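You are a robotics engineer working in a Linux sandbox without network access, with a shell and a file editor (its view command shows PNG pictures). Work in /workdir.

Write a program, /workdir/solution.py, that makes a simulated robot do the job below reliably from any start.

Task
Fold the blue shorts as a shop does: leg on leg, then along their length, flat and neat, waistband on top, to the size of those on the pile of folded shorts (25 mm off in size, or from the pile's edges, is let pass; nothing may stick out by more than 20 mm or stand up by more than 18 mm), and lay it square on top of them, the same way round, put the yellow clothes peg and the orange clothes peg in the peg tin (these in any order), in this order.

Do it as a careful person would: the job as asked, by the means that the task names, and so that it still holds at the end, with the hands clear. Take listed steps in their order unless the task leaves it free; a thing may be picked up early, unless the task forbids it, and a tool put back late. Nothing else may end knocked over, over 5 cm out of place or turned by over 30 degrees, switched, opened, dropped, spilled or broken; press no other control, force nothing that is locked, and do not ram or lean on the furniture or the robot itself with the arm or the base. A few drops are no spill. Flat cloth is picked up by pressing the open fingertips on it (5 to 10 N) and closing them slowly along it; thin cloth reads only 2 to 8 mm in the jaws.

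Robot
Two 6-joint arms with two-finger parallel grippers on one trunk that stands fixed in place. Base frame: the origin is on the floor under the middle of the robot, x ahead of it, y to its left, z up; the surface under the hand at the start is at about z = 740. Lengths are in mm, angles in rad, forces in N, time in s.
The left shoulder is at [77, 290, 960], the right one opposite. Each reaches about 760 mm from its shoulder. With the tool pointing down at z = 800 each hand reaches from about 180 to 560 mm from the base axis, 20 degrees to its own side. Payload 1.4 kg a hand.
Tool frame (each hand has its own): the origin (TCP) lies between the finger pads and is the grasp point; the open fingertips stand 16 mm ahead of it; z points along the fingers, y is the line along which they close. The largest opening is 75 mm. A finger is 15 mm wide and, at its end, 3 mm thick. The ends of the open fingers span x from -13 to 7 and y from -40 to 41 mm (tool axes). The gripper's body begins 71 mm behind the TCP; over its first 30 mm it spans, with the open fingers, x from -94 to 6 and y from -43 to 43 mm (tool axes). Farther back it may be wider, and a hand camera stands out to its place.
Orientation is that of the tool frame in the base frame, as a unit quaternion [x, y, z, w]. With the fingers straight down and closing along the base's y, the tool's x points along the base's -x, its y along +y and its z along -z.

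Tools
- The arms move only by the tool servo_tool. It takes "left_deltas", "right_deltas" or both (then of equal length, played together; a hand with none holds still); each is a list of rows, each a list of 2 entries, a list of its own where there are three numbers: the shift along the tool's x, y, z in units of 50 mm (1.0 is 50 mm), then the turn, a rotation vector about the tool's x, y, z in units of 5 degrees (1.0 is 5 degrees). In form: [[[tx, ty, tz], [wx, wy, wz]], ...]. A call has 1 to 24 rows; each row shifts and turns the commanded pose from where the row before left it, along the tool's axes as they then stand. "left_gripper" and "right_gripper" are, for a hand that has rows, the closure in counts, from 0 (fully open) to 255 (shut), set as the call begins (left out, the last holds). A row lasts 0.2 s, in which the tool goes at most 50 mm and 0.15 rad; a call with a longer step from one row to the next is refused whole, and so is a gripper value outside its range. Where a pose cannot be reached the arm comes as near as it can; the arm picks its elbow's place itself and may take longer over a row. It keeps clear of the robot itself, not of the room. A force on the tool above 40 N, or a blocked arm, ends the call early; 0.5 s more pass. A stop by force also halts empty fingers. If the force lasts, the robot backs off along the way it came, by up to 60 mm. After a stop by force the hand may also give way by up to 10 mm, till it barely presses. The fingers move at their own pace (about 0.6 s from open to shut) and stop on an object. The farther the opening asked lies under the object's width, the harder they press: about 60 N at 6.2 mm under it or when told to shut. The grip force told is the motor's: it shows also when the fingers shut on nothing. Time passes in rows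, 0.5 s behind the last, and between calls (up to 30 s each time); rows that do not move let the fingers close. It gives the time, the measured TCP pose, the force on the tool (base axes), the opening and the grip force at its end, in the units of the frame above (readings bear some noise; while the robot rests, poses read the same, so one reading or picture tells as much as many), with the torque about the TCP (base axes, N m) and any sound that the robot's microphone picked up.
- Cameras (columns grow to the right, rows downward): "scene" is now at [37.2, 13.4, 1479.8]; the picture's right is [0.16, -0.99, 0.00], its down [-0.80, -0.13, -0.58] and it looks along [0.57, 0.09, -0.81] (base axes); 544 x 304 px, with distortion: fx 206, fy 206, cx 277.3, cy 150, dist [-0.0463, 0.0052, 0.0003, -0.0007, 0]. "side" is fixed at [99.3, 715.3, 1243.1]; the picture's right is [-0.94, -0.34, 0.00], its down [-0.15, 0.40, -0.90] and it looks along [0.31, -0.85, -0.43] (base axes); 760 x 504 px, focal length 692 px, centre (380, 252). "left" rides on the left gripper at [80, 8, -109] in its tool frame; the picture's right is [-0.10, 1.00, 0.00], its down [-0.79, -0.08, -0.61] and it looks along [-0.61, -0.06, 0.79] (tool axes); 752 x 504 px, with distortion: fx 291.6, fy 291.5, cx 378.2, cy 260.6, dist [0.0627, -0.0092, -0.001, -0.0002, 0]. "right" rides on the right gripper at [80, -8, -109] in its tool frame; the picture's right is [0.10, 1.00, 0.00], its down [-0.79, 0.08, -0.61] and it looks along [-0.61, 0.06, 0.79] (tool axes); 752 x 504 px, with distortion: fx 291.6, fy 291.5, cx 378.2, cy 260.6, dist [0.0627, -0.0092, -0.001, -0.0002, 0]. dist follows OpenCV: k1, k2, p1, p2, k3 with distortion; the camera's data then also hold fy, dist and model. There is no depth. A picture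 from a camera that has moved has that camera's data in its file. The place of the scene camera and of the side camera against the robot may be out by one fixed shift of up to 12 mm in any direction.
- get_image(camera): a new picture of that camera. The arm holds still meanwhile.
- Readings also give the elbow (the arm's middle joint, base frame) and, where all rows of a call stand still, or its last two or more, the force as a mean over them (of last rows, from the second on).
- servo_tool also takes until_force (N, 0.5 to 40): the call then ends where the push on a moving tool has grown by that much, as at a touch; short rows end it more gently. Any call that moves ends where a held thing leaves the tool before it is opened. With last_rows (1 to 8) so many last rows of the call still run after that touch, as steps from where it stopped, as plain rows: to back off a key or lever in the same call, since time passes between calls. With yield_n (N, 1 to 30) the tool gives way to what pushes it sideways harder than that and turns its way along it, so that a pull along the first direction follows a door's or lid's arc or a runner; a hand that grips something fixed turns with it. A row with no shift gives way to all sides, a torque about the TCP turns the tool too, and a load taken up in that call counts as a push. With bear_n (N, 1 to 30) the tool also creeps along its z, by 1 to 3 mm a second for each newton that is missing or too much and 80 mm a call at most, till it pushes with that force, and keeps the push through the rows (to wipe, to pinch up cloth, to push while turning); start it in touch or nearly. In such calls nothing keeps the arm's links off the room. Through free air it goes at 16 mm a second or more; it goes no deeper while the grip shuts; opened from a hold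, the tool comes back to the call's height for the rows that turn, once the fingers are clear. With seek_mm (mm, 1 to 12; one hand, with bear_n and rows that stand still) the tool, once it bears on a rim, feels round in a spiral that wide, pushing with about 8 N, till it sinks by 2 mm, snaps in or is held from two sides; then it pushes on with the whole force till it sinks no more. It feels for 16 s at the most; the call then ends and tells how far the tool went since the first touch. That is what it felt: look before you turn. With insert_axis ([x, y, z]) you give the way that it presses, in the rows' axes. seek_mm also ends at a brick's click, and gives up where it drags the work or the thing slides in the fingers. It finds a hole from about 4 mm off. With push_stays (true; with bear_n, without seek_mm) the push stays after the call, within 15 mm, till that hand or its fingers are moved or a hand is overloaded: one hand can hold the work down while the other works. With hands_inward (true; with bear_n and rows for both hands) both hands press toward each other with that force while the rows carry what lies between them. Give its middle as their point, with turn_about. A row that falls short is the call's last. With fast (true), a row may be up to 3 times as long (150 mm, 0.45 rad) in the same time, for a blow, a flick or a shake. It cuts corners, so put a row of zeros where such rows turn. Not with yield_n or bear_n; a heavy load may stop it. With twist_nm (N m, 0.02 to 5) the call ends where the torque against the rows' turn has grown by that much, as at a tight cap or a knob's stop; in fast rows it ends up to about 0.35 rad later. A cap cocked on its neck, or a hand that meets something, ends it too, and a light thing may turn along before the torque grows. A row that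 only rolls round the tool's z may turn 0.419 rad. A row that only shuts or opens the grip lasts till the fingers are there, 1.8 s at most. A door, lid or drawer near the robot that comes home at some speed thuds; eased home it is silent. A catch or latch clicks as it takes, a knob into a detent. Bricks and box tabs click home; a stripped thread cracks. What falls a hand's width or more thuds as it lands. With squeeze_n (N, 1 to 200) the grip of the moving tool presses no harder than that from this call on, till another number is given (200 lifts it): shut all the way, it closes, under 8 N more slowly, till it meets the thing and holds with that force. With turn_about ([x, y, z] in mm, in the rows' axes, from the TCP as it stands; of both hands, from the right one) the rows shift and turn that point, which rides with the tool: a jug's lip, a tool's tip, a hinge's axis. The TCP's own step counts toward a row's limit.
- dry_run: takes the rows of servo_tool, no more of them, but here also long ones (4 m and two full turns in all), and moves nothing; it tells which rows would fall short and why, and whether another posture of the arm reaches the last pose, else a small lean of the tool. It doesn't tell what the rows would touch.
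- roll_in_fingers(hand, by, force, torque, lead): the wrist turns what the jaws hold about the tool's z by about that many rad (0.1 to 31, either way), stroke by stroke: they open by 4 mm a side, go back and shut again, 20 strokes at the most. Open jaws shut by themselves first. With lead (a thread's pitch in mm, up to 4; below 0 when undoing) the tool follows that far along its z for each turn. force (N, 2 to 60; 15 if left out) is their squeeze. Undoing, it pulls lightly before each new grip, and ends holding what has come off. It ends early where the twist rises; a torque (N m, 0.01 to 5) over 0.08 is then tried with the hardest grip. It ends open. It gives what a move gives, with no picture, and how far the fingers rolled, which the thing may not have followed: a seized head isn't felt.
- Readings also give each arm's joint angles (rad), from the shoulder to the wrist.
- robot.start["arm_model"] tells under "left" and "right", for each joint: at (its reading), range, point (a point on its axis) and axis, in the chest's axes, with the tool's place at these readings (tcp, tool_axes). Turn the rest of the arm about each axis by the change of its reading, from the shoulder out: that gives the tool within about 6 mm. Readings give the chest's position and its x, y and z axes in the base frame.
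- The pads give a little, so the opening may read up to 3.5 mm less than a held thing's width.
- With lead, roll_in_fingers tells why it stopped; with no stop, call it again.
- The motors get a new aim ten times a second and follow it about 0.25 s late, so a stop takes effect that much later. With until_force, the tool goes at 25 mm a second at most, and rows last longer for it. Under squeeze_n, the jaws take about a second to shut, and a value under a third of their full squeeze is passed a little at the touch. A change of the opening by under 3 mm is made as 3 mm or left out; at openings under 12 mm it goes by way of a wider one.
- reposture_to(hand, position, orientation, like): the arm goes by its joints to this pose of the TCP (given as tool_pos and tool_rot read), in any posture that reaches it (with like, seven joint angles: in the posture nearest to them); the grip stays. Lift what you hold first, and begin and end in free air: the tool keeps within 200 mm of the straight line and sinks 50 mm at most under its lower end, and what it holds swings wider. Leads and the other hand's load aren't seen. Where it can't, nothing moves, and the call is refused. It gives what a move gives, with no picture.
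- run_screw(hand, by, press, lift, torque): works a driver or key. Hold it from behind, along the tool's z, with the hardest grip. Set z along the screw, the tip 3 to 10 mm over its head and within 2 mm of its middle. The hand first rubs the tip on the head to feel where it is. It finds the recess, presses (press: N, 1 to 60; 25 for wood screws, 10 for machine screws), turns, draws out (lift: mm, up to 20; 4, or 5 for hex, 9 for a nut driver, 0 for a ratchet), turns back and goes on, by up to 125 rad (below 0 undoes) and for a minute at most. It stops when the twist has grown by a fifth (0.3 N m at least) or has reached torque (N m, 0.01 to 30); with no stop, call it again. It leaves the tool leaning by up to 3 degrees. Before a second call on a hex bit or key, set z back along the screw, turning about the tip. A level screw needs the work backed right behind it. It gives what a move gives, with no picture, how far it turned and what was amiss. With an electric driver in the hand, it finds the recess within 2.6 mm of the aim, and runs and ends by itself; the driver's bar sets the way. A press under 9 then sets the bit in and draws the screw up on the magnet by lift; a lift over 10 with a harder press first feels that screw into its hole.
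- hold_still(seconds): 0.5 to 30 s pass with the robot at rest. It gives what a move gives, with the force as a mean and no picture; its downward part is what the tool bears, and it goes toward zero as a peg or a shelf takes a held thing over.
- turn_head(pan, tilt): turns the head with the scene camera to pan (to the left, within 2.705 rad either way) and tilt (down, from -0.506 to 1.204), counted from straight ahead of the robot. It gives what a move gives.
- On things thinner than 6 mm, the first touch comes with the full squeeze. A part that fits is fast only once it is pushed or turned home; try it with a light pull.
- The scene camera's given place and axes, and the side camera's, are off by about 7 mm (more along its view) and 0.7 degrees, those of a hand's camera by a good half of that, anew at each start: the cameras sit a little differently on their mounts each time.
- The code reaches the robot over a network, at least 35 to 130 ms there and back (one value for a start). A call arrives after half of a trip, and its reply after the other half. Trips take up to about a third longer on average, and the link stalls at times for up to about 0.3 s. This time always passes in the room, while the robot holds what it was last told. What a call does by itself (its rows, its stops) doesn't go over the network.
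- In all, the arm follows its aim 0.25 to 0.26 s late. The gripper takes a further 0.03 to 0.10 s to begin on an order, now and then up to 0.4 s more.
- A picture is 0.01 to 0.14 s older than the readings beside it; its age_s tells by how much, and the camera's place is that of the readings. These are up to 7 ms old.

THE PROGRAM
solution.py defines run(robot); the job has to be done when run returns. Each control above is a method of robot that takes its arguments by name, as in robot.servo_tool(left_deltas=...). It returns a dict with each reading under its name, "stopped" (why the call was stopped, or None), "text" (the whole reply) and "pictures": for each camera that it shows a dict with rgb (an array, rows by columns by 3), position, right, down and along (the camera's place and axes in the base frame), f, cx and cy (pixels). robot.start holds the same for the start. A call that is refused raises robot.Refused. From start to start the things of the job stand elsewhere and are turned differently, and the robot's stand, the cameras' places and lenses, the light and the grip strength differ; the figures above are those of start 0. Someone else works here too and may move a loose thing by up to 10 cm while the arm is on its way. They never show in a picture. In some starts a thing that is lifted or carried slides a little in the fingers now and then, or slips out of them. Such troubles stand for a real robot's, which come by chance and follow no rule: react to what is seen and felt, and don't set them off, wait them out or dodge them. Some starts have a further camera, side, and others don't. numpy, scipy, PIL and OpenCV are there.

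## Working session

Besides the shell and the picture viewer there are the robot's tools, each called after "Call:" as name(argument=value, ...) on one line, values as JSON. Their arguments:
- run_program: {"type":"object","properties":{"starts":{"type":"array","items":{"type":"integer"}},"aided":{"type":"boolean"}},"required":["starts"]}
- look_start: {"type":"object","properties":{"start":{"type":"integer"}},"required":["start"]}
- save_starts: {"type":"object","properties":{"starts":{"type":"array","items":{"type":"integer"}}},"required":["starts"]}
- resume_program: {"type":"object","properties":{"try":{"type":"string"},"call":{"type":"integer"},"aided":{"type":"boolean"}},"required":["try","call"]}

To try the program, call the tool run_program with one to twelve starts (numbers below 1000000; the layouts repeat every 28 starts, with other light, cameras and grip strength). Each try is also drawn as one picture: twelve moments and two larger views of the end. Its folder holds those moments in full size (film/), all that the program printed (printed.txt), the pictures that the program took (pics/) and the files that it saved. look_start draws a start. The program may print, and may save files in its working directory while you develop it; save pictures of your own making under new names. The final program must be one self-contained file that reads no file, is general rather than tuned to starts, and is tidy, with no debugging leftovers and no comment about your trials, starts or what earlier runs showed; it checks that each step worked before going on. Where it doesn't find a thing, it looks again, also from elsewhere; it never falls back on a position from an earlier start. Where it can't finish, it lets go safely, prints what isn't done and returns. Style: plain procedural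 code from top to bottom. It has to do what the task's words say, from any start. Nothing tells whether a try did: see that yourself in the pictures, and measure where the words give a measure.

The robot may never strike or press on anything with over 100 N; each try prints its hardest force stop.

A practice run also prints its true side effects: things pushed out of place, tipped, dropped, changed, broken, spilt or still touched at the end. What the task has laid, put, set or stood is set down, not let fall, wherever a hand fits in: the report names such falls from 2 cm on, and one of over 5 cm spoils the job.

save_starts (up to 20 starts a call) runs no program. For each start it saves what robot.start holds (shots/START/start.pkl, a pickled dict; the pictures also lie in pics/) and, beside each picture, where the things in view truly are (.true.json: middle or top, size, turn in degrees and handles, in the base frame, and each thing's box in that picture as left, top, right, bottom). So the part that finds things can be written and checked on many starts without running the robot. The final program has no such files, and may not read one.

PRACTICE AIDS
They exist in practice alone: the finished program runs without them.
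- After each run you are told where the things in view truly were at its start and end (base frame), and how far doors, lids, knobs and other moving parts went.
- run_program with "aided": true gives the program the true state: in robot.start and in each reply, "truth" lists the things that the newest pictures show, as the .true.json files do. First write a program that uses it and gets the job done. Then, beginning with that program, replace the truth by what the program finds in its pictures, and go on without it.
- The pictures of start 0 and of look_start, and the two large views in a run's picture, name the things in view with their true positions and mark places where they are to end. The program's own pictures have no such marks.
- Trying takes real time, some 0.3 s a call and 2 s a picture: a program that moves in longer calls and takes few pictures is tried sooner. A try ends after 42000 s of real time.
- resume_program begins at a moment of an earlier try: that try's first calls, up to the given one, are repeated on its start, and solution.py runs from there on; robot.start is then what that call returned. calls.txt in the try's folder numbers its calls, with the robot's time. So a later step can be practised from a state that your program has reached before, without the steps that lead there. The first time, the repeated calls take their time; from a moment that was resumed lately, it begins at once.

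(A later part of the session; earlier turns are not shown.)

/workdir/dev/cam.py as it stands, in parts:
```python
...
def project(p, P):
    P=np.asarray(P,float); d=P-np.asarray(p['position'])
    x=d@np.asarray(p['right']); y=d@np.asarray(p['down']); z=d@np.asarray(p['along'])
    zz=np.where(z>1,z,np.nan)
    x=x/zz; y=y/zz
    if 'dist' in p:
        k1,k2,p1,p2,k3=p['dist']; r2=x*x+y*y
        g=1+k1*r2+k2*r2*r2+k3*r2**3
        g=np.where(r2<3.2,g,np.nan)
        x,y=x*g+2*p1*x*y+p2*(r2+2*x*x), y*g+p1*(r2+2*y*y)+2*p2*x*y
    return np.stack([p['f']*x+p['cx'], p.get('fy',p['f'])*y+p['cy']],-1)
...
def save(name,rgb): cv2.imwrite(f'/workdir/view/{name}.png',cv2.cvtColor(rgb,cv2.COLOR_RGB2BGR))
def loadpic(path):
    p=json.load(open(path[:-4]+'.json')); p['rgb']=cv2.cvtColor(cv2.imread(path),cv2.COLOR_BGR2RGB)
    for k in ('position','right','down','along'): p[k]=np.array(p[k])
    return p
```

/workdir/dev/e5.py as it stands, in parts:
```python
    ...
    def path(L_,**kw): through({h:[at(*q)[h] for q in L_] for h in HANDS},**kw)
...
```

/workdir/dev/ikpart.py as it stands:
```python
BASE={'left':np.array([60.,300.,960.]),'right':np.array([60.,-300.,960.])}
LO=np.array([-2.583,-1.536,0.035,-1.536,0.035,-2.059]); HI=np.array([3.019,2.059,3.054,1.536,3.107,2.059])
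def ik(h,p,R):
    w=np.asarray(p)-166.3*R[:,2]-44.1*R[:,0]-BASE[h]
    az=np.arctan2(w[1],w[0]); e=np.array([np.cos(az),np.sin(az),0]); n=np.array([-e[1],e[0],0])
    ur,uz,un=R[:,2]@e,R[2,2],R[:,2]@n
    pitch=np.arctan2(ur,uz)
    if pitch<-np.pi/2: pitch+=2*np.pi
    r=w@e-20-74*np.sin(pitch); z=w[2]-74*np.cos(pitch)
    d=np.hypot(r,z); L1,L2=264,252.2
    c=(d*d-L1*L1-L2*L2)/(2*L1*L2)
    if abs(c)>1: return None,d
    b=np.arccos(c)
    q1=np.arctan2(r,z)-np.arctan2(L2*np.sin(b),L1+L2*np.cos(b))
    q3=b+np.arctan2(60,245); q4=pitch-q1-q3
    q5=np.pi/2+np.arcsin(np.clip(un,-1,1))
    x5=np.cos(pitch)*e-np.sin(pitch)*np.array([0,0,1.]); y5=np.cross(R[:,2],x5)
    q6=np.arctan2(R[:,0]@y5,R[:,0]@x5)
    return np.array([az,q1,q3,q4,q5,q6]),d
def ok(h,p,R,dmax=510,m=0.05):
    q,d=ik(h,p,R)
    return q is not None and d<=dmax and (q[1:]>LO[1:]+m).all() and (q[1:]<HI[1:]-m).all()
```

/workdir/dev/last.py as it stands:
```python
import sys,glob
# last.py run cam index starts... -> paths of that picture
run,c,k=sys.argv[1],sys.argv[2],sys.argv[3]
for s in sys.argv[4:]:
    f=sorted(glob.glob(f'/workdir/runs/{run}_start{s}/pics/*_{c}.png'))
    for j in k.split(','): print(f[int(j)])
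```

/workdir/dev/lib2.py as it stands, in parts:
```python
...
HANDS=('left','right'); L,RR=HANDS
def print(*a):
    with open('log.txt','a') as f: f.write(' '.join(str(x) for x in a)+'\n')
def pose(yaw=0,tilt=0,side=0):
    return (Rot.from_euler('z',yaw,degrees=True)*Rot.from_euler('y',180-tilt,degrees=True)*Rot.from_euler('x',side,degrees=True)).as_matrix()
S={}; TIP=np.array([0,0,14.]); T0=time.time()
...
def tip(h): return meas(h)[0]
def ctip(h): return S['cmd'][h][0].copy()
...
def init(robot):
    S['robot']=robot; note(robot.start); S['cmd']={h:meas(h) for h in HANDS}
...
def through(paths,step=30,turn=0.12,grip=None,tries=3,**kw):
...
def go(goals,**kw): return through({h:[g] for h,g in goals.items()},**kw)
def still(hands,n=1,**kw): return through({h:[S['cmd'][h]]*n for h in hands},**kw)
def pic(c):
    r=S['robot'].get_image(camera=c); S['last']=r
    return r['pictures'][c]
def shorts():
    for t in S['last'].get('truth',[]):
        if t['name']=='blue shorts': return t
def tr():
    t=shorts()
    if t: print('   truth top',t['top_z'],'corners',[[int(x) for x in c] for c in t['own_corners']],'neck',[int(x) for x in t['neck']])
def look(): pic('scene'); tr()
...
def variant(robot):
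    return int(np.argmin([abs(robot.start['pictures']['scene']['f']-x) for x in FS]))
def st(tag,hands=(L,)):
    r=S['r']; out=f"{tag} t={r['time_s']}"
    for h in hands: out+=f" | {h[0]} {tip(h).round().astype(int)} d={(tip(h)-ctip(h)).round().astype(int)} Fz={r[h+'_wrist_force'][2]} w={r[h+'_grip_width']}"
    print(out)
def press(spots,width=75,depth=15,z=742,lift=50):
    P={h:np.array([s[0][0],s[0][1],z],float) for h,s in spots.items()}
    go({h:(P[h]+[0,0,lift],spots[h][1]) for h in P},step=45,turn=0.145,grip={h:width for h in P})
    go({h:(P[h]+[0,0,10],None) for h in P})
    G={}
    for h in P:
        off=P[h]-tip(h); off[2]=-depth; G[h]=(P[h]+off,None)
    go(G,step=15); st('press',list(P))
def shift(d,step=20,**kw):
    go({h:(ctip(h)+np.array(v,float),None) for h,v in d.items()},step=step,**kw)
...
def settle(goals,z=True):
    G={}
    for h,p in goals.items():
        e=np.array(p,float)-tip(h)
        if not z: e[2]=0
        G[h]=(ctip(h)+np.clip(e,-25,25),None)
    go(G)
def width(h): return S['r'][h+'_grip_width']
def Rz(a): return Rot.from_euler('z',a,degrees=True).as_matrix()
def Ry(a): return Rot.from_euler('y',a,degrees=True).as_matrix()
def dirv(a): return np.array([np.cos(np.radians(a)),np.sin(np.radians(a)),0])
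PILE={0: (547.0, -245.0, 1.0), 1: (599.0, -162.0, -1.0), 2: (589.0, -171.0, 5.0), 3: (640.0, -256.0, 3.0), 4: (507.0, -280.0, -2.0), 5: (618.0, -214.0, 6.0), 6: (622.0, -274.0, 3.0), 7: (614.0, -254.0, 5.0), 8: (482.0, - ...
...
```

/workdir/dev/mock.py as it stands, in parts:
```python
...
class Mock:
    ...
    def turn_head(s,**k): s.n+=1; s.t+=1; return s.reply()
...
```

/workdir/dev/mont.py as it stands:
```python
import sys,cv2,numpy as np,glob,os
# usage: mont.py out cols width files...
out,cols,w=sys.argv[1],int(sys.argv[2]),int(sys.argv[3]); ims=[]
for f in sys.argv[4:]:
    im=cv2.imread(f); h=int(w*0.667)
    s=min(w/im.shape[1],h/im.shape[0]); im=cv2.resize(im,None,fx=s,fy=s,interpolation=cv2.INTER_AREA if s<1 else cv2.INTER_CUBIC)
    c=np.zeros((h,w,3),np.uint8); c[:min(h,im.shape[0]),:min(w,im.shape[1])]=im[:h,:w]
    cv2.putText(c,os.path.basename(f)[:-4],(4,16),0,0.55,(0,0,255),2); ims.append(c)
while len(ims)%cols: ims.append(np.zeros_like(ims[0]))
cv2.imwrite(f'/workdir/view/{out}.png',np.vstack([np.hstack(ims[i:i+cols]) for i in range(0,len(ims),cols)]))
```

View /workdir/view/a.png

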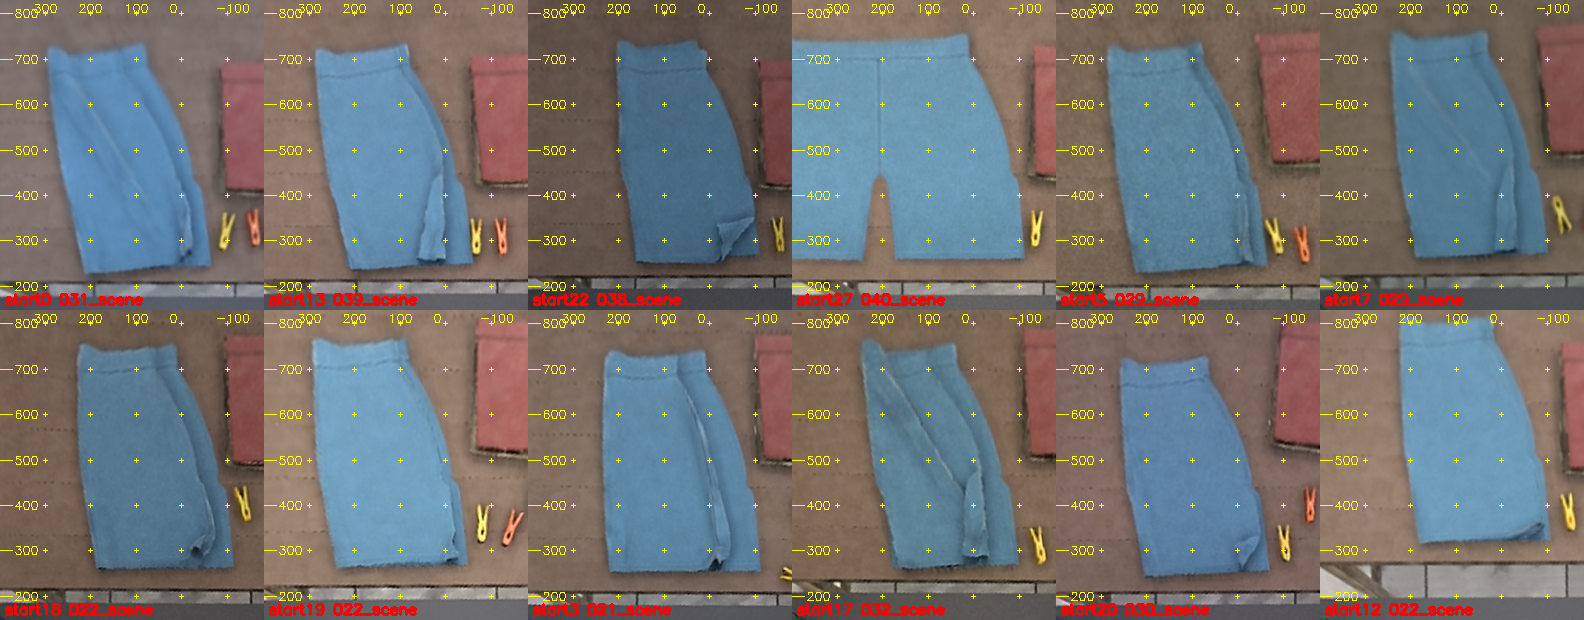

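View /workdir/view/b.png

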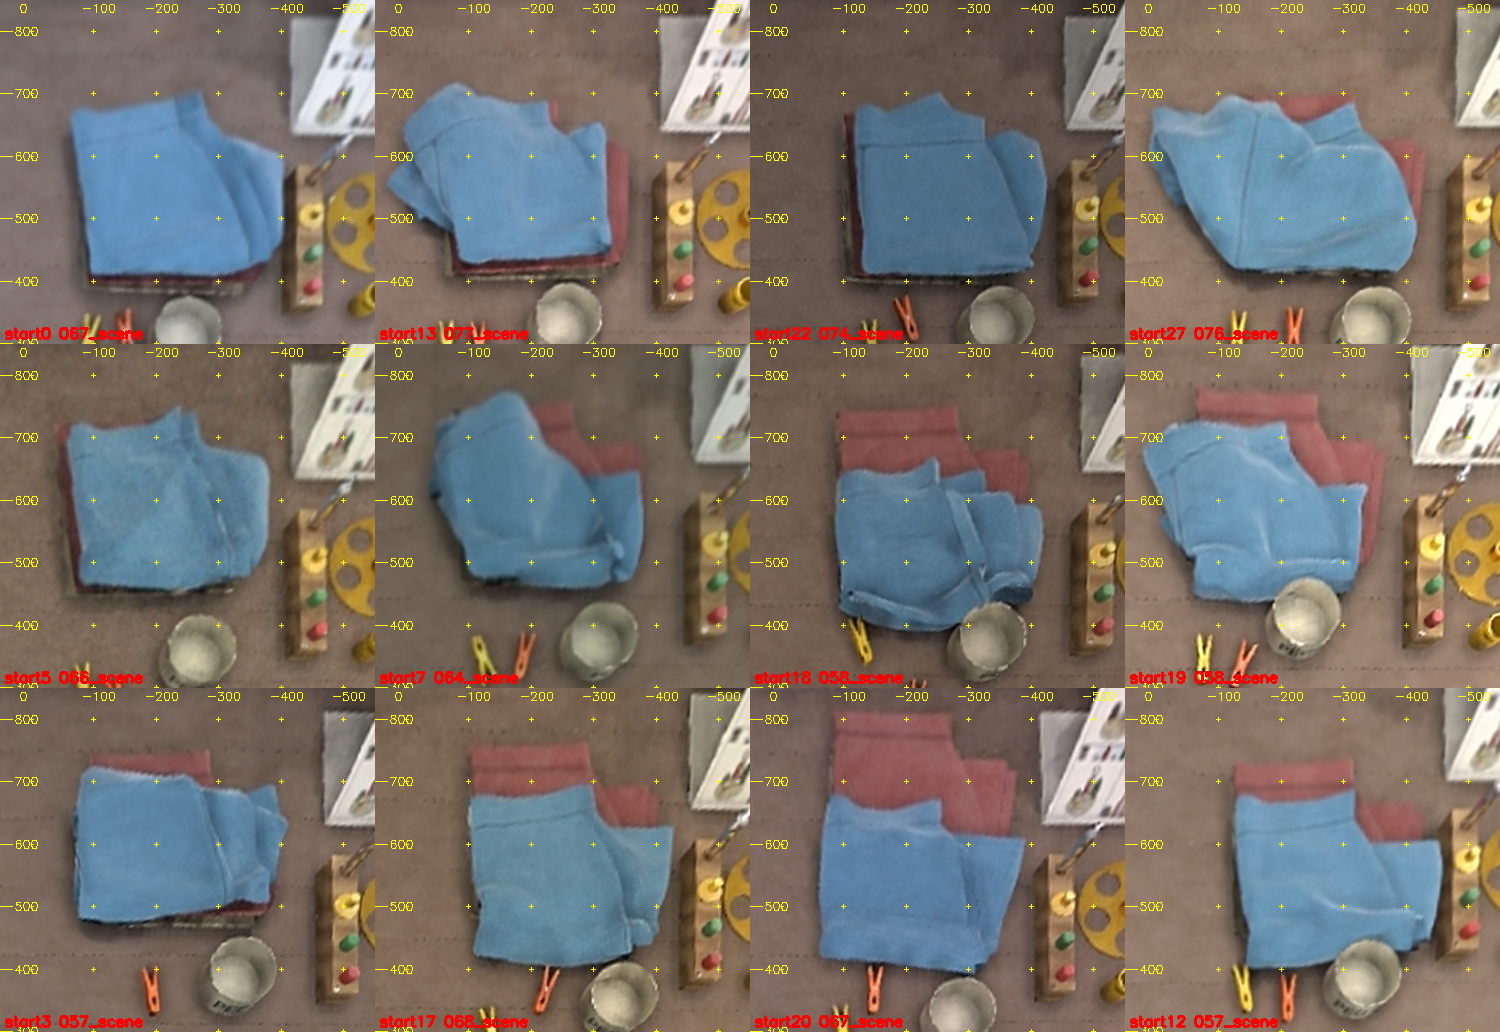

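```bash
cd /workdir/dev; cat > crop.py <<'E'
import sys,cv2,numpy as np,os
from cam import *
# crop.py out cols width x,y,z halfwidth_mm files... : crops round a point of the room
out,cols,w=sys.argv[1],int(sys.argv[2]),int(sys.argv[3]); P=np.array(eval(sys.argv[4]),float); hw=float(sys.argv[5]); ims=[]
for f in sys.argv[6:]:
    p=loadpic(f); c=project(p,P); r=p['f']*hw/((P-p['position'])@p['along']); s=w/(2*r); h=int(w*.75)
    im=cv2.warpAffine(p['rgb'],np.array([[s,0,w/2-s*c[0]],[0,s,h/2-s*c[1]]]),(w,h),flags=cv2.INTER_CUBIC)
    cv2.putText(im,f.split('/')[-3].split('_')[-1]+' '+os.path.basename(f)[:3],(4,16),0,0.55,(255,0,0),2); ims.append(im)
while len(ims)%cols: ims.append(np.zeros_like(ims[0]))
save(out,np.vstack([np.hstack(ims[i:i+cols]) for i in range(0,len(ims),cols)]))
E
python3 crop.py a 5 320 540,-200,860 300 $(python3 last.py 009 side 2,3,4,5,6 22 20 12 3); grep -vE "^(start|frame)" ../runs/009_start22/log.txt | cut -c1-170 | tail -16
```

```text
close t=27.6 | l [306 481 743] d=[ 1  8 16] Fz=11.2 w=3.1
arc t=35.5 | l [301 -53 777] d=[0 7 4] Fz=0.4 w=3.1
end t=36.3 | l [302 -58 757] d=[ 0 11  6] Fz=0.9 w=3.1
   truth top 769.0 corners [[264, -113, 743], [325, -17, 762], [716, 3, 747], [738, 27, 748]] neck [722, 191, 767]
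press t=48.0 | l [462 173 748] d=[ 8  5 19] Fz=9.8 w=74.9 | r [468 -37 749] d=[ 4  4 20] Fz=8.8 w=75.1
close t=51.2 | l [471 168 749] d=[17  1 20] Fz=8.0 w=8.3 | r [469 -35 749] d=[ 5  5 20] Fz=6.3 w=7.4
hang t=54.6 | l [ 460  175 1010] d=[ -5   1 -20] Fz=-3.3 w=8.1 | r [ 472  -36 1007] d=[ -2   5 -23] Fz=-5.3 w=7.0
   truth top 1031.0 corners [[474, -103, 808], [420, -68, 815], [519, 9, 791], [491, 49, 746]] neck [536, 191, 792]
far 220 end [ 443.1 -261.7    0. ]
over t=59.6 | l [ 657 -147 1034] d=[-2  0 -9] Fz=-2.7 w=7.6 | r [ 656 -358 1021] d=[-11   3 -21] Fz=-1.1 w=6.7
mid t=62.9 | l [ 538 -152  879] d=[ -1  -1 -27] Fz=-3.9 w=7.4 | r [ 542 -361  887] d=[ -5   4 -19] Fz=-3.9 w=6.7
down t=66.0 | l [ 429 -158  801] d=[10 -3 -4] Fz=-3.5 w=7.4 | r [ 431 -367  807] d=[4 3 2] Fz=-3.7 w=6.7
   truth top 831.0 corners [[617, -424, 770], [593, -401, 784], [651, -334, 785], [670, -261, 773]] neck [663, -143, 800]
end t=68.2 | l [ 441 -162  796] d=[ -2 -10  26] Fz=5.1 w=7.4 | r [ 448 -368  784] d=[-9  3  0] Fz=4.3 w=6.7
   !! left hand out of reach, approached as far as the arm can: row 1 (row 1: the arm can't take that pose from this posture; short by 0.0 mm and 0.052 rad)
   truth top 799.0 corners [[619, -426, 767], [595, -402, 781], [655, -331, 782], [670, -261, 773]] neck [665, -141, 796]
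```

View /workdir/view/a.png

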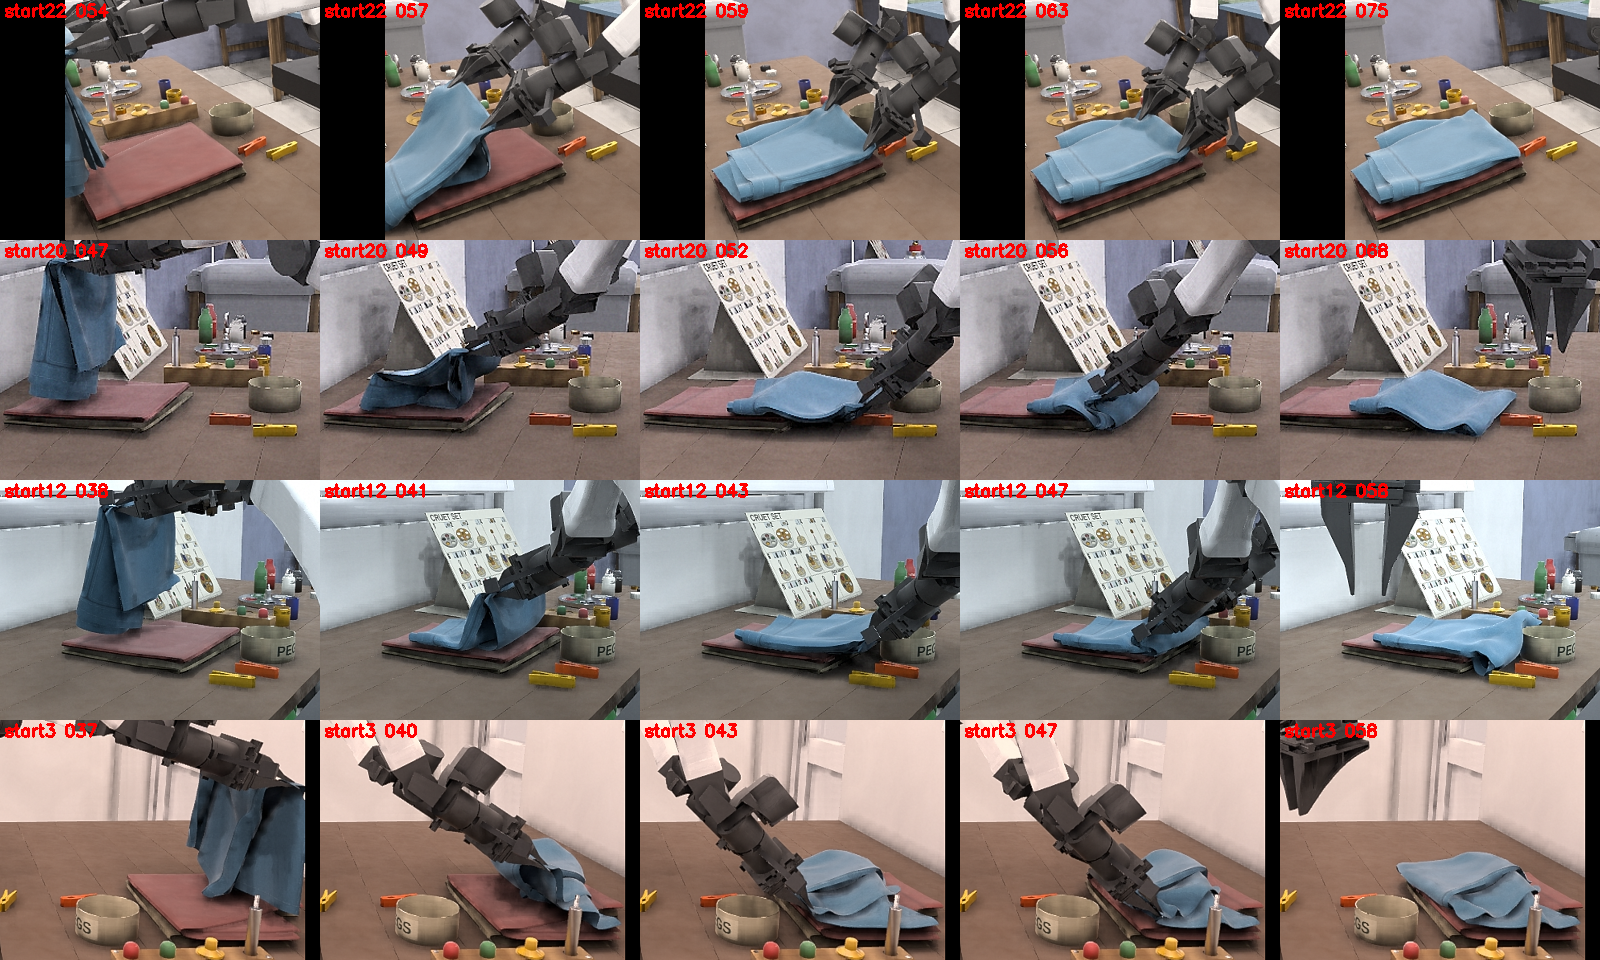

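```bash
cd /workdir/dev; S="0 13 22 5 7 18 19 3 17 20 12"; for s in $S; do echo $s $(grep truth ../runs/009_start$s/log.txt | sed -n '2p' | cut -c10-) '|' $(grep -E "^end" ../runs/009_start$s/log.txt | head -1| cut -d'|' -f2 | cut -c1-20) '| final' $(grep truth ../runs/009_start$s/log.txt | tail -1 | awk '{print $3,$NF}'); done; grep -hE "STOP|!!" ../runs/009_start*/log.txt | cut -c1-200 | sed 's/[0-9.]\+/N/g' | sort | uniq -c; python3 mont.py a 4 400 $(python3 last.py 009 left 1,2,3 19) $(python3 last.py 009 right 1 19) $(python3 last.py 009 left 1,2,3 12) $(python3 last.py 009 right 1 12) $(python3 last.py 009 left 1,2,3 18) $(python3 last.py 009 right 1 22)
```

```text
0 top 781.0 corners [[255, -68, 742], [265, -8, 780], [712, 129, 749], [728, 77, 749]] neck [706, 272, 750] | l [286 -2 757] d=[ | final 803.0 775]
13 top 776.0 corners [[253, -70, 742], [259, 51, 766], [716, 93, 754], [726, 74, 749]] neck [706, 268, 749] | l [289 13 759] d=[ | final 818.0 791]
22 top 769.0 corners [[264, -113, 743], [325, -17, 762], [716, 3, 747], [738, 27, 748]] neck [722, 191, 767] | l [302 -58 757] d=[ | final 799.0 796]
5 top 775.0 corners [[261, -67, 742], [261, -16, 775], [724, 96, 754], [736, 72, 749]] neck [719, 267, 749] | l [287 -4 759] d=[ | final 818.0 776]
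7 top 775.0 corners [[263, -109, 742], [264, 12, 757], [726, 56, 752], [737, 22, 749]] neck [729, 217, 749] | l [291 -35 755] d=[ | final 833.0 777]
18 top 777.0 corners [[266, -108, 743], [295, -32, 765], [737, 66, 752], [741, 21, 749]] neck [736, 216, 745] | l [300 -58 756] d=[ | final 825.0 773]
19 top 765.0 corners [[262, -60, 742], [276, -44, 765], [735, 90, 753], [739, 68, 749]] neck [732, 263, 745] | l [306 -31 759] d=[ | final 817.0 779]
3 top 782.0 corners [[265, -108, 743], [279, -7, 782], [730, 75, 760], [744, 16, 749]] neck [739, 212, 746] | l [285 -49 757] d=[ | final 828.0 773]
17 top 790.0 corners [[254, -112, 742], [269, 20, 756], [712, 89, 750], [727, 30, 749]] neck [710, 222, 757] | l [292 -37 756] d=[ | final 801.0 775]
20 top 766.0 corners [[263, -63, 742], [317, 18, 763], [728, 83, 756], [738, 74, 748]] neck [726, 265, 753] | l [301 -8 755] d=[ | final 808.0 779]
12 top 773.0 corners [[315, -110, 742], [335, -92, 773], [789, 34, 754], [793, 16, 749]] neck [787, 210, 747] | l [358 -83 767] d=[ | final 818.0 784]
      3    !! left hand out of reach, approached as far as the arm can: row N (row N: the arm can't take that pose from this posture; short by N mm and N rad)
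      1    !! right hand out of reach, approached as far as the arm can: row N (row N: joint N at its end (N is at the shoulder); short by N mm and N rad)
      1    !! right hand out of reach, approached as far as the arm can: row N (row N: the arm can't take that pose from this posture; short by N mm and N rad)
      3    STOP stopped in row N (left hand): the held thing left the tool; the commanded pose is now the measured one
      1    STOP stopped in row N (right hand): the held thing left the tool; the commanded pose is now the measured one
```

View /workdir/view/a.png

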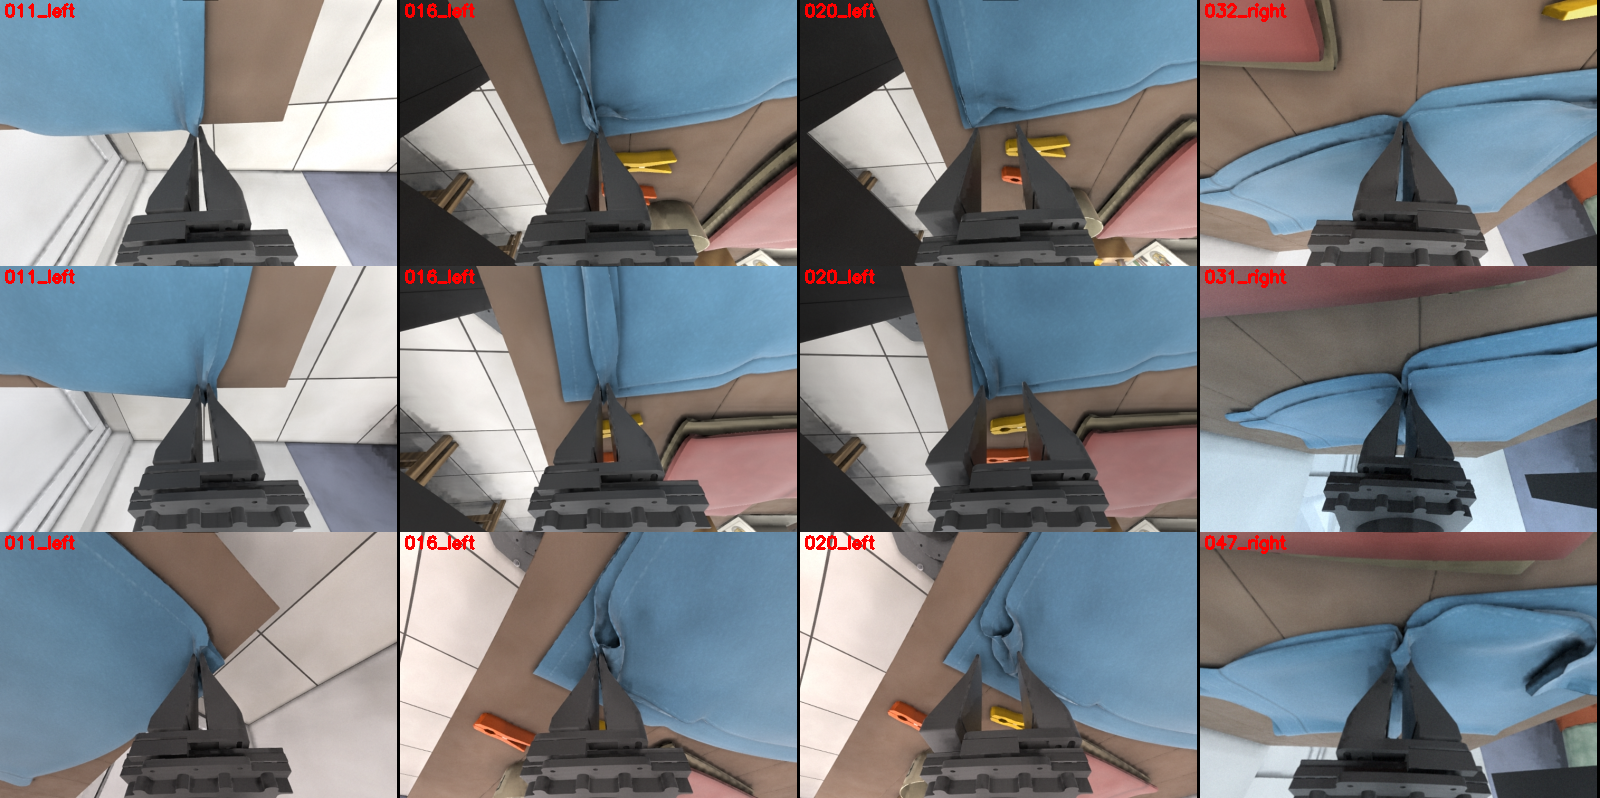

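```bash
cd /workdir/dev; cat > chain.py <<'E'
import numpy as np
def sim(paths,Ln=245.,drag=0.0,Lg=22.,mu=0.6,tau=0.08,T=None,n=20,dt=0.0005):
    """paths: (B,K,2) hand aims at 0.2 s; returns tip x history"""
    B,K,_=paths.shape; ds=Ln/n; g=9810.; T=T or 0.2*K+0.8
    X=np.zeros((B,n+1,2)); X[:,:,0]=paths[:,0,0,None]; X[:,:,1]=paths[:,0,1,None]-ds*np.arange(n+1)
    V=np.zeros_like(X); h=paths[:,0].copy(); h1=h.copy(); kb=g*Lg**3/ds**4; ks=1.2e6; H=[]
    for s in range(int(T/dt)):
        t=s*dt/0.2; k=min(int(t),K-2); a=min(t-k,1); aim=paths[:,k]*(1-a)+paths[:,k+1]*a
        h1+=(aim-h1)*dt/tau; h+=(h1-h)*dt/tau
        A=np.zeros_like(X); A[...,1]=-g
        d=X[:,1:]-X[:,:-1]; l=np.linalg.norm(d,axis=2,keepdims=True); e=d/l
        f=(ks*(l-ds)+200*((V[:,1:]-V[:,:-1])*e).sum(2,keepdims=True))*e; A[:,:-1]+=f; A[:,1:]-=f
        c=kb*(X[:,2:]-2*X[:,1:-1]+X[:,:-2])+20*(V[:,2:]-2*V[:,1:-1]+V[:,:-2]); A[:,2:]-=c; A[:,1:-1]+=2*c; A[:,:-2]-=c
        A-=drag*V
        V+=A*dt; low=X[...,1]+V[...,1]*dt<0
        dv=np.where(low,-X[...,1]/dt-V[...,1],0); V[...,1]+=dv
        V[...,0]-=np.sign(V[...,0])*np.minimum(abs(V[...,0]),mu*abs(dv))
        X+=V*dt; V[:,0]=(h-X[:,0]+V[:,0]*dt)/dt; X[:,0]=h
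        if s%100==0: H.append(X.copy())
    return np.array(H)
if __name__=='__main__':
    C=[]
    for D,pre in ((100,0),(100,1),(160,0),(160,1)):
      for c in (15,40):
        for z1 in (0,25,50):
          for z2,z3,x3 in ((50,50,0),(50,50,-30),(80,60,0),(80,60,-30),(100,60,0)):
            z=245+c; P=[(0,z),(-D/2,z),(-D,z)] if pre else [(-D,z)]*3
            P+=[(-D/2,z),(0,z-z1),(0,z-z1-z2),(x3,z-z1-z2-z3)]
            zz=P[-1][1]; P+=[(x3-10*k,max(zz-30*k,60)) for k in (1,2)]
            C.append(((D,pre,c,z1,z2,z3,x3),P))
    paths=np.array([c[1] for c in C],float)
    R=[sim(paths,drag=d,tau=t)[-1,:,-1,0] for d,t in ((0.3,0.06),(2,0.06),(0.3,0.11),(2,0.11))]
    R=np.array(R).T
    for key in sorted({c[0][:2] for c in C}):
        idx=[i for i,c in enumerate(C) if c[0][:2]==key]
        for i in sorted(idx,key=lambda i:-R[i].min())[:4]: print(C[i][0],R[i].round())
E
time python3 chain.py
```

```text
(100, 0, 40, 0, 50, 50, -30) [48. 40. 39. 27.]
(100, 0, 40, 0, 50, 50, 0) [61. 42. 43. 27.]
(100, 0, 40, 0, 80, 60, 0) [42. 11. 28.  1.]
(100, 0, 40, 0, 80, 60, -30) [37. 12. 29. -0.]
(100, 1, 40, 0, 50, 50, 0) [64. 75. 69. 43.]
(100, 1, 40, 0, 50, 50, -30) [17. 57. 36. 47.]
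(100, 1, 40, 0, 80, 60, -30) [83. 15. 91.  0.]
(100, 1, 40, 0, 80, 60, 0) [120.  16.  65.  -0.]
(160, 0, 40, 0, 50, 50, 0) [75. 75. 69. 49.]
(160, 0, 40, 0, 50, 50, -30) [32. 60. 41. 53.]
(160, 0, 40, 0, 80, 60, -30) [91. 24. 58.  5.]
(160, 0, 40, 0, 80, 60, 0) [114.  24.  60.   4.]
(160, 1, 40, 0, 50, 50, 0) [31. 91. 44. 72.]
(160, 1, 40, 0, 80, 60, 0) [101.  39. 104.  10.]
(160, 1, 40, 0, 80, 60, -30) [59. 39. 70. 10.]
(160, 1, 40, 25, 50, 50, -30) [36. 41. 49. 10.]
real	0m5.111s
user	0m5.180s
sys	0m0.028s
```

```bash
cd /workdir/dev; cat >> lib2.py <<'E'
def okt(h,g,dmax=503): return ok(h,np.array(g[0])-14*g[1][:,2],g[1],dmax=dmax)
def home(goals,z=True,tol=3,n=3):
    for k in range(n):
        if max(np.linalg.norm((np.array(p)-tip(h))[:3 if z else 2]) for h,p in goals.items())<tol: break
        settle(goals,z)
def frame():
    c=np.array(shorts()['own_corners']); a=np.degrees(np.arctan2(*(c[3]-c[0])[1::-1]))-np.degrees(np.arctan2(122,479))
    o=c[0]+317*dirv(a+90); o[2]=0
    return o,a
def shut(hands,slow):
    if slow:
        still(hands,grip={h:0 for h in hands},squeeze_n=7); still(hands,grip={h:0 for h in hands},squeeze_n=200)
    else:
        for g in (18,0): still(hands,grip={h:g for h in hands})
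E
cat > e6.py <<'E'
def fold1(o,w,u0,slow,iron,over):
    u,v=u0+w/2,293
    for k in range(2):
        press({L:((o[0]+u+6*k,o[1]+v),pose(90,0))},width=w)
        shut([L],slow); st('close')
        if width(L)>1.2: break
        still([L],grip={L:w}); shift({L:(0,0,50)})
    pic(L); v=tip(L)[1]-o[1]
    a=ctip(L); b=o+[u0+w+6*k,-v-over,0]; pts=[]
    for s in np.linspace(0,1,17)[1:]:
        h=70*min(1,np.sqrt(s/0.15),np.sqrt((1.02-s)/0.12))
        p=a+(b-a)*s+[80*np.sin(np.pi*s)**0.8,0,0]; p[2]=745+h
        pts.append((p,pose(90-180*s**0.8,0)))
    through({L:pts},step=30,turn=0.145); st('arc')
    home({L:(b[0],b[1],754)},n=2); st('end'); pic(L)
    still([L],grip={L:14})
    if iron: through({L:[(ctip(L)+[-w-5,0,3],None),(ctip(L)+[-w-5,0,60],None)]},step=20)
    else: shift({L:(0,0,50)})
    pic(L)
    through({L:[([330,200,950],pose(-70,20)),([330,450,930],pose(-50,30))]},step=48,turn=0.145)
PROF={'a':[(0,0),(0,-50),(0,-100),(-10,-135),(-30,-165)],'b':[(0,0),(0,-80),(0,-140),(-20,-170),(-40,-190)],
      'c':[(0,0),(0,-30),(0,-130),(-20,-180),(-40,-200)],'d':[(0,0),(0,0),(-10,-110),(-30,-180),(-50,-200)],
      'e':[(0,-40),(0,-130),(-20,-180),(-40,-200)]}
def fold2(o,a,pile,yaw,w,depth,slow,trials):
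    V={L:32,RR:250}
    P={h:o+202*dirv(a)-V[h]*dirv(a+90) for h in HANDS}
    tr_=next((t for t in (15,20,25,30,35) if okt(RR,(P[RR]+[0,0,800],Rz(a)@pose(80,t)),495)),40)
    B={L:pose(-90,33),RR:pose(80,tr_)}
    go({h:(P[h]+[0,(60 if h==L else -60),860],Rz(a)@B[h]) for h in HANDS},step=48,turn=0.145,grip={h:w for h in HANDS})
    todo=list(HANDS); press({h:(P[h][:2],Rz(a)@B[h]) for h in HANDS},width=w,z=744,depth=depth)
    shut(HANDS,slow); st('close2',HANDS); pic(RR)
    for k in range(2):
        todo=[h for h in HANDS if width(h)<5]
        if not todo: break
        still(todo,grip={h:w for h in todo}); shift({h:(0,0,-8) for h in todo}); shut(todo,True); st('retry',HANDS); pic(RR)
    def at(c,z,a,ph): return {h:(np.array([c[0],c[1],z])+(141-V[h])*dirv(a+90),Rz(a)@Ry(-ph)@B[h]) for h in HANDS}
    E={h:np.zeros(3) for h in HANDS}
    def path(L_,**kw): through({h:[(at(*q)[h][0]+E[h],at(*q)[h][1]) for q in L_] for h in HANDS},**kw)
    c0=(P[L]+P[RR])/2
    path([(c0,800,a,0),(c0+[10,0,0],1050,a,45)],step=35)
    f=dirv(yaw); end=np.array([pile[0],pile[1],0])+(-139+w/2-5)*f+(158-141)*dirv(yaw+90)
    Wl=278-w/2; top=772+Wl
    far=max([d for d in range(0,260,5) if all(okt(h,at(end+d*f,top+60,yaw,80)[h],497) for h in HANDS)],default=0)
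    F=end+far*f; print('far',far,'end',end,'F',F)
    for j,(D,pre,c,prof) in enumerate(trials):
        z=top+c; x=0 if pre else -D
        path([(F+x*f,z+15,yaw,80)],step=35); still(HANDS,5)
        for h in HANDS: E[h]=np.array([0,0,(ctip(h)-tip(h))[2]])
        path([(F+x*f,z,yaw,80)])
        R=([(-D/2,0),(-D,0)] if pre else [])+[(-D/2,0)]+PROF[prof]
        t0=S['r']['time_s']
        path([(F+dx*f,z+dz,yaw,80+min(0,dz+100)*0.15) for dx,dz in R],step=149,turn=0.44,fast=True)
        dt=S['r']['time_s']-t0; pic('side'); t=shorts() or (pic('scene'),shorts())[1]; c_=np.array(t['own_corners'])
        print('SWING',trials[j],'rows',len(R),'dt',round(dt,2),'hem',((c_[:2]-F)@f).round(),'waist',((c_[2:]-F)@f).round(),round((np.array(t['neck'])-F)@f),'z',c_[:,2].round(),'w',width(L),width(RR))
        path([(F-40*f,top-40,yaw,80)],step=35)
    path([(F,top+15,yaw,80)],step=35); still(HANDS,4)
    back=F-(Wl-10)*f
    path([(F,top-5,yaw,80),(F-45*f,top-35,yaw,80),(back,812,yaw,50)],step=22); st('down',HANDS); pic('side'); pic('scene'); tr()
    d=(end-back)@f
    still([RR],grip={RR:22}); shift({RR:-30*f+[0,0,50]},step=20)
    spot=back+(Wl-110)*f+20*dirv(yaw+90)
    R=next((pose(0,t) for t in (20,30,40) if okt(RR,(spot+d*f+[0,0,770],pose(0,t)))),pose(0,45))
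    go({RR:(spot+[0,-60,880],R)},step=45,turn=0.145,grip={RR:70})
    press({RR:(spot[:2],R)},width=70,z=782,depth=12,lift=40); pic('side'); tr()
    shift({h:(d+10*(h==RR))*f for h in HANDS},step=12); st('slid',HANDS); pic('side'); tr()
    still([L],grip={L:22}); shift({L:-50*f+[0,0,25],RR:(0,0,50)},step=20); shift({h:(-20,0,80) for h in HANDS},step=40)
    go({L:([300,330,980],pose(-60,20)),RR:([220,-520,1000],pose(20,10))},step=48,turn=0.145)
    look(); pic('side')
ST=[3,6,7,10,11,12,17,18,19,20,21,26]
TR=[(D,pre,c,p) for p in 'abcde' for D,pre in ((100,0),(160,0),(100,1),(160,1)) for c in (40,70)]
def main(robot):
    init(robot); v=variant(robot); i=ST.index(v)
    f1=[(40,0),(30,3),(30,8)][i%3]+(i//3%2,i//6,6)
    f2=([60,75][i%2],[15,22,10][i//2%3],i//6)
    print('start',v,f1,f2)
    robot.turn_head(pan=0.3,tilt=1.05)
    go({L:([300,480,950],pose(45,0)),RR:([220,-520,1000],pose(20,10))},step=48,turn=0.145)
    look(); o,a=frame(); pile=PILE[v][:2]; yaw=PILE[v][2]
    fold1(o,*f1); look(); o,a=frame(); print('frame',o,a)
    fold2(o,a,pile,yaw,*f2,[TR[(i+12*k)*7%40] for k in range(3)])
E
cat lib2.py ikpart.py e6.py > ../solution.py; python3 mock.py 3 6 7 10 11 12 17 18 19 20 21 26 | cut -c1-420; grep -E "far|SWING" /tmp/mock/log.txt
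```

```text
3 | t | 77 | calls | 64 | pics | 15 | call 57 right row 9 p=[ 665. -217.  782.] d=512 q=[0.1 1.4 0.5 0.8 1.5 0.1] | call 60 right row 0 p=[ 665. -217.  799.] d=514 q=[0.1 1.4 0.4 0.8 1.5 0.1] | call 61 right row 0 p=[ 658. -217.  859.] d=519 q=None
6 t 78 calls 64 pics 15
7 t 78 calls 64 pics 15
10 | t | 80 | calls | 64 | pics | 15 | call 11 left row 3 p=[395. -47. 829.] d=515 q=[-0.8  1.3  0.4  1.5  1.6  0.3] | call 12 left row 0 p=[ 355. -139.  768.] d=548 q=None | call 14 left row 0 p=[ 355. -139.  768.] d=548 q=None | call 15 left row 0 p=[ 355. -139.  785.] d=550 q=None | call 17 left row 0 p=[352. -96. 836.] d=513 q=[-1.   1.2  0.5  1.4  1.6  0.6] | call 60 right row 2 p=[ 706. -266.  831.] d=513 q=[0.
11 | t | 80 | calls | 64 | pics | 15 | call 11 left row 4 p=[383. -65. 829.] d=520 q=None | call 12 left row 0 p=[ 348. -139.  768.] d=545 q=None | call 14 left row 0 p=[ 348. -139.  768.] d=545 q=None | call 15 left row 0 p=[ 348. -139.  785.] d=546 q=None
12 | t | 77 | calls | 64 | pics | 15 | call 15 left row 2 p=[353. -89. 818.] d=512 q=[-1.   1.3  0.5  1.4  1.6  0.6] | call 60 right row 0 p=[ 625. -254.  800.] d=513 q=[0.1 1.3 0.5 1.  1.5 0.1] | call 61 right row 0 p=[ 619. -254.  860.] d=519 q=None
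17 t 78 calls 64 pics 15
18 t 77 calls 64 pics 15
19 | t | 78 | calls | 64 | pics | 15 | call 60 right row 1 p=[ 658. -197.  815.] d=513 q=[0.2 1.3 0.5 0.9 1.5 0.2] | call 61 right row 0 p=[ 652. -197.  859.] d=516 q=[0.2 1.3 0.3 1.1 1.5 0.2]
20 t 79 calls 64 pics 15
21 t 78 calls 64 pics 15
26 | t | 78 | calls | 64 | pics | 15 | call 11 left row 3 p=[394. -46. 829.] d=515 q=[-0.8  1.3  0.4  1.5  1.6  0.3] | call 12 left row 0 p=[ 353. -139.  768.] d=547 q=None | call 14 left row 0 p=[ 353. -139.  768.] d=547 q=None | call 15 left row 0 p=[ 336. -139.  770.] d=538 q=None
far 85 end [ 507.8 -302.1    0. ] F [ 592.8 -303.6    0. ]
SWING (100, 1, 70, 'e') rows 7 dt 2.0 hem [-280. -291.] waist [191. 196.] 194 z [746. 746. 747. 750.] w 7.0 7.0
SWING (100, 0, 70, 'a') rows 6 dt 1.8 hem [-280. -291.] waist [191. 196.] 194 z [746. 746. 747. 750.] w 7.0 7.0
SWING (100, 1, 70, 'a') rows 8 dt 2.2 hem [-280. -291.] waist [191. 196.] 194 z [746. 746. 747. 750.] w 7.0 7.0
```

```bash
cd /workdir/dev; python3 - <<'E'
s=open('e6.py').read()
s=s.replace("    u,v=u0+w/2,293\n","    u,v=u0+w/2,293\n    T=next((t for t in (0,10,15,20,25) if okt(L,(o+[45,-300,790],pose(-90,t)),500)),30)\n")
s=s.replace("pose(90,0))},width=w)","pose(90,T))},width=w)").replace("pose(90-180*s**0.8,0)","pose(90-180*s**0.8,T*abs(2*s-1))")
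s=s.replace("RR:(0,0,50)},step=20); shift({h:(-20,0,80) for h in HANDS}","RR:(-15,0,40)},step=20); shift({h:(-60,0,80) for h in HANDS}").replace("spot+d*f+[0,0,770],pose(0,t)))","spot+(d+15)*f+[0,0,790],pose(0,t)))")
open('e6.py','w').write(s)
E
cat lib2.py ikpart.py e6.py > ../solution.py; python3 mock.py 3 6 7 10 11 12 17 18 19 20 21 26 | cut -c1-320
```

```text
3 t 77 calls 64 pics 15
6 t 78 calls 64 pics 15
7 t 78 calls 64 pics 15
10 t 80 calls 64 pics 15
11 t 80 calls 64 pics 15
12 t 77 calls 64 pics 15
17 t 78 calls 64 pics 15
18 t 77 calls 64 pics 15
19 t 77 calls 64 pics 15
20 t 79 calls 64 pics 15
21 t 78 calls 64 pics 15
26 t 78 calls 64 pics 15
```

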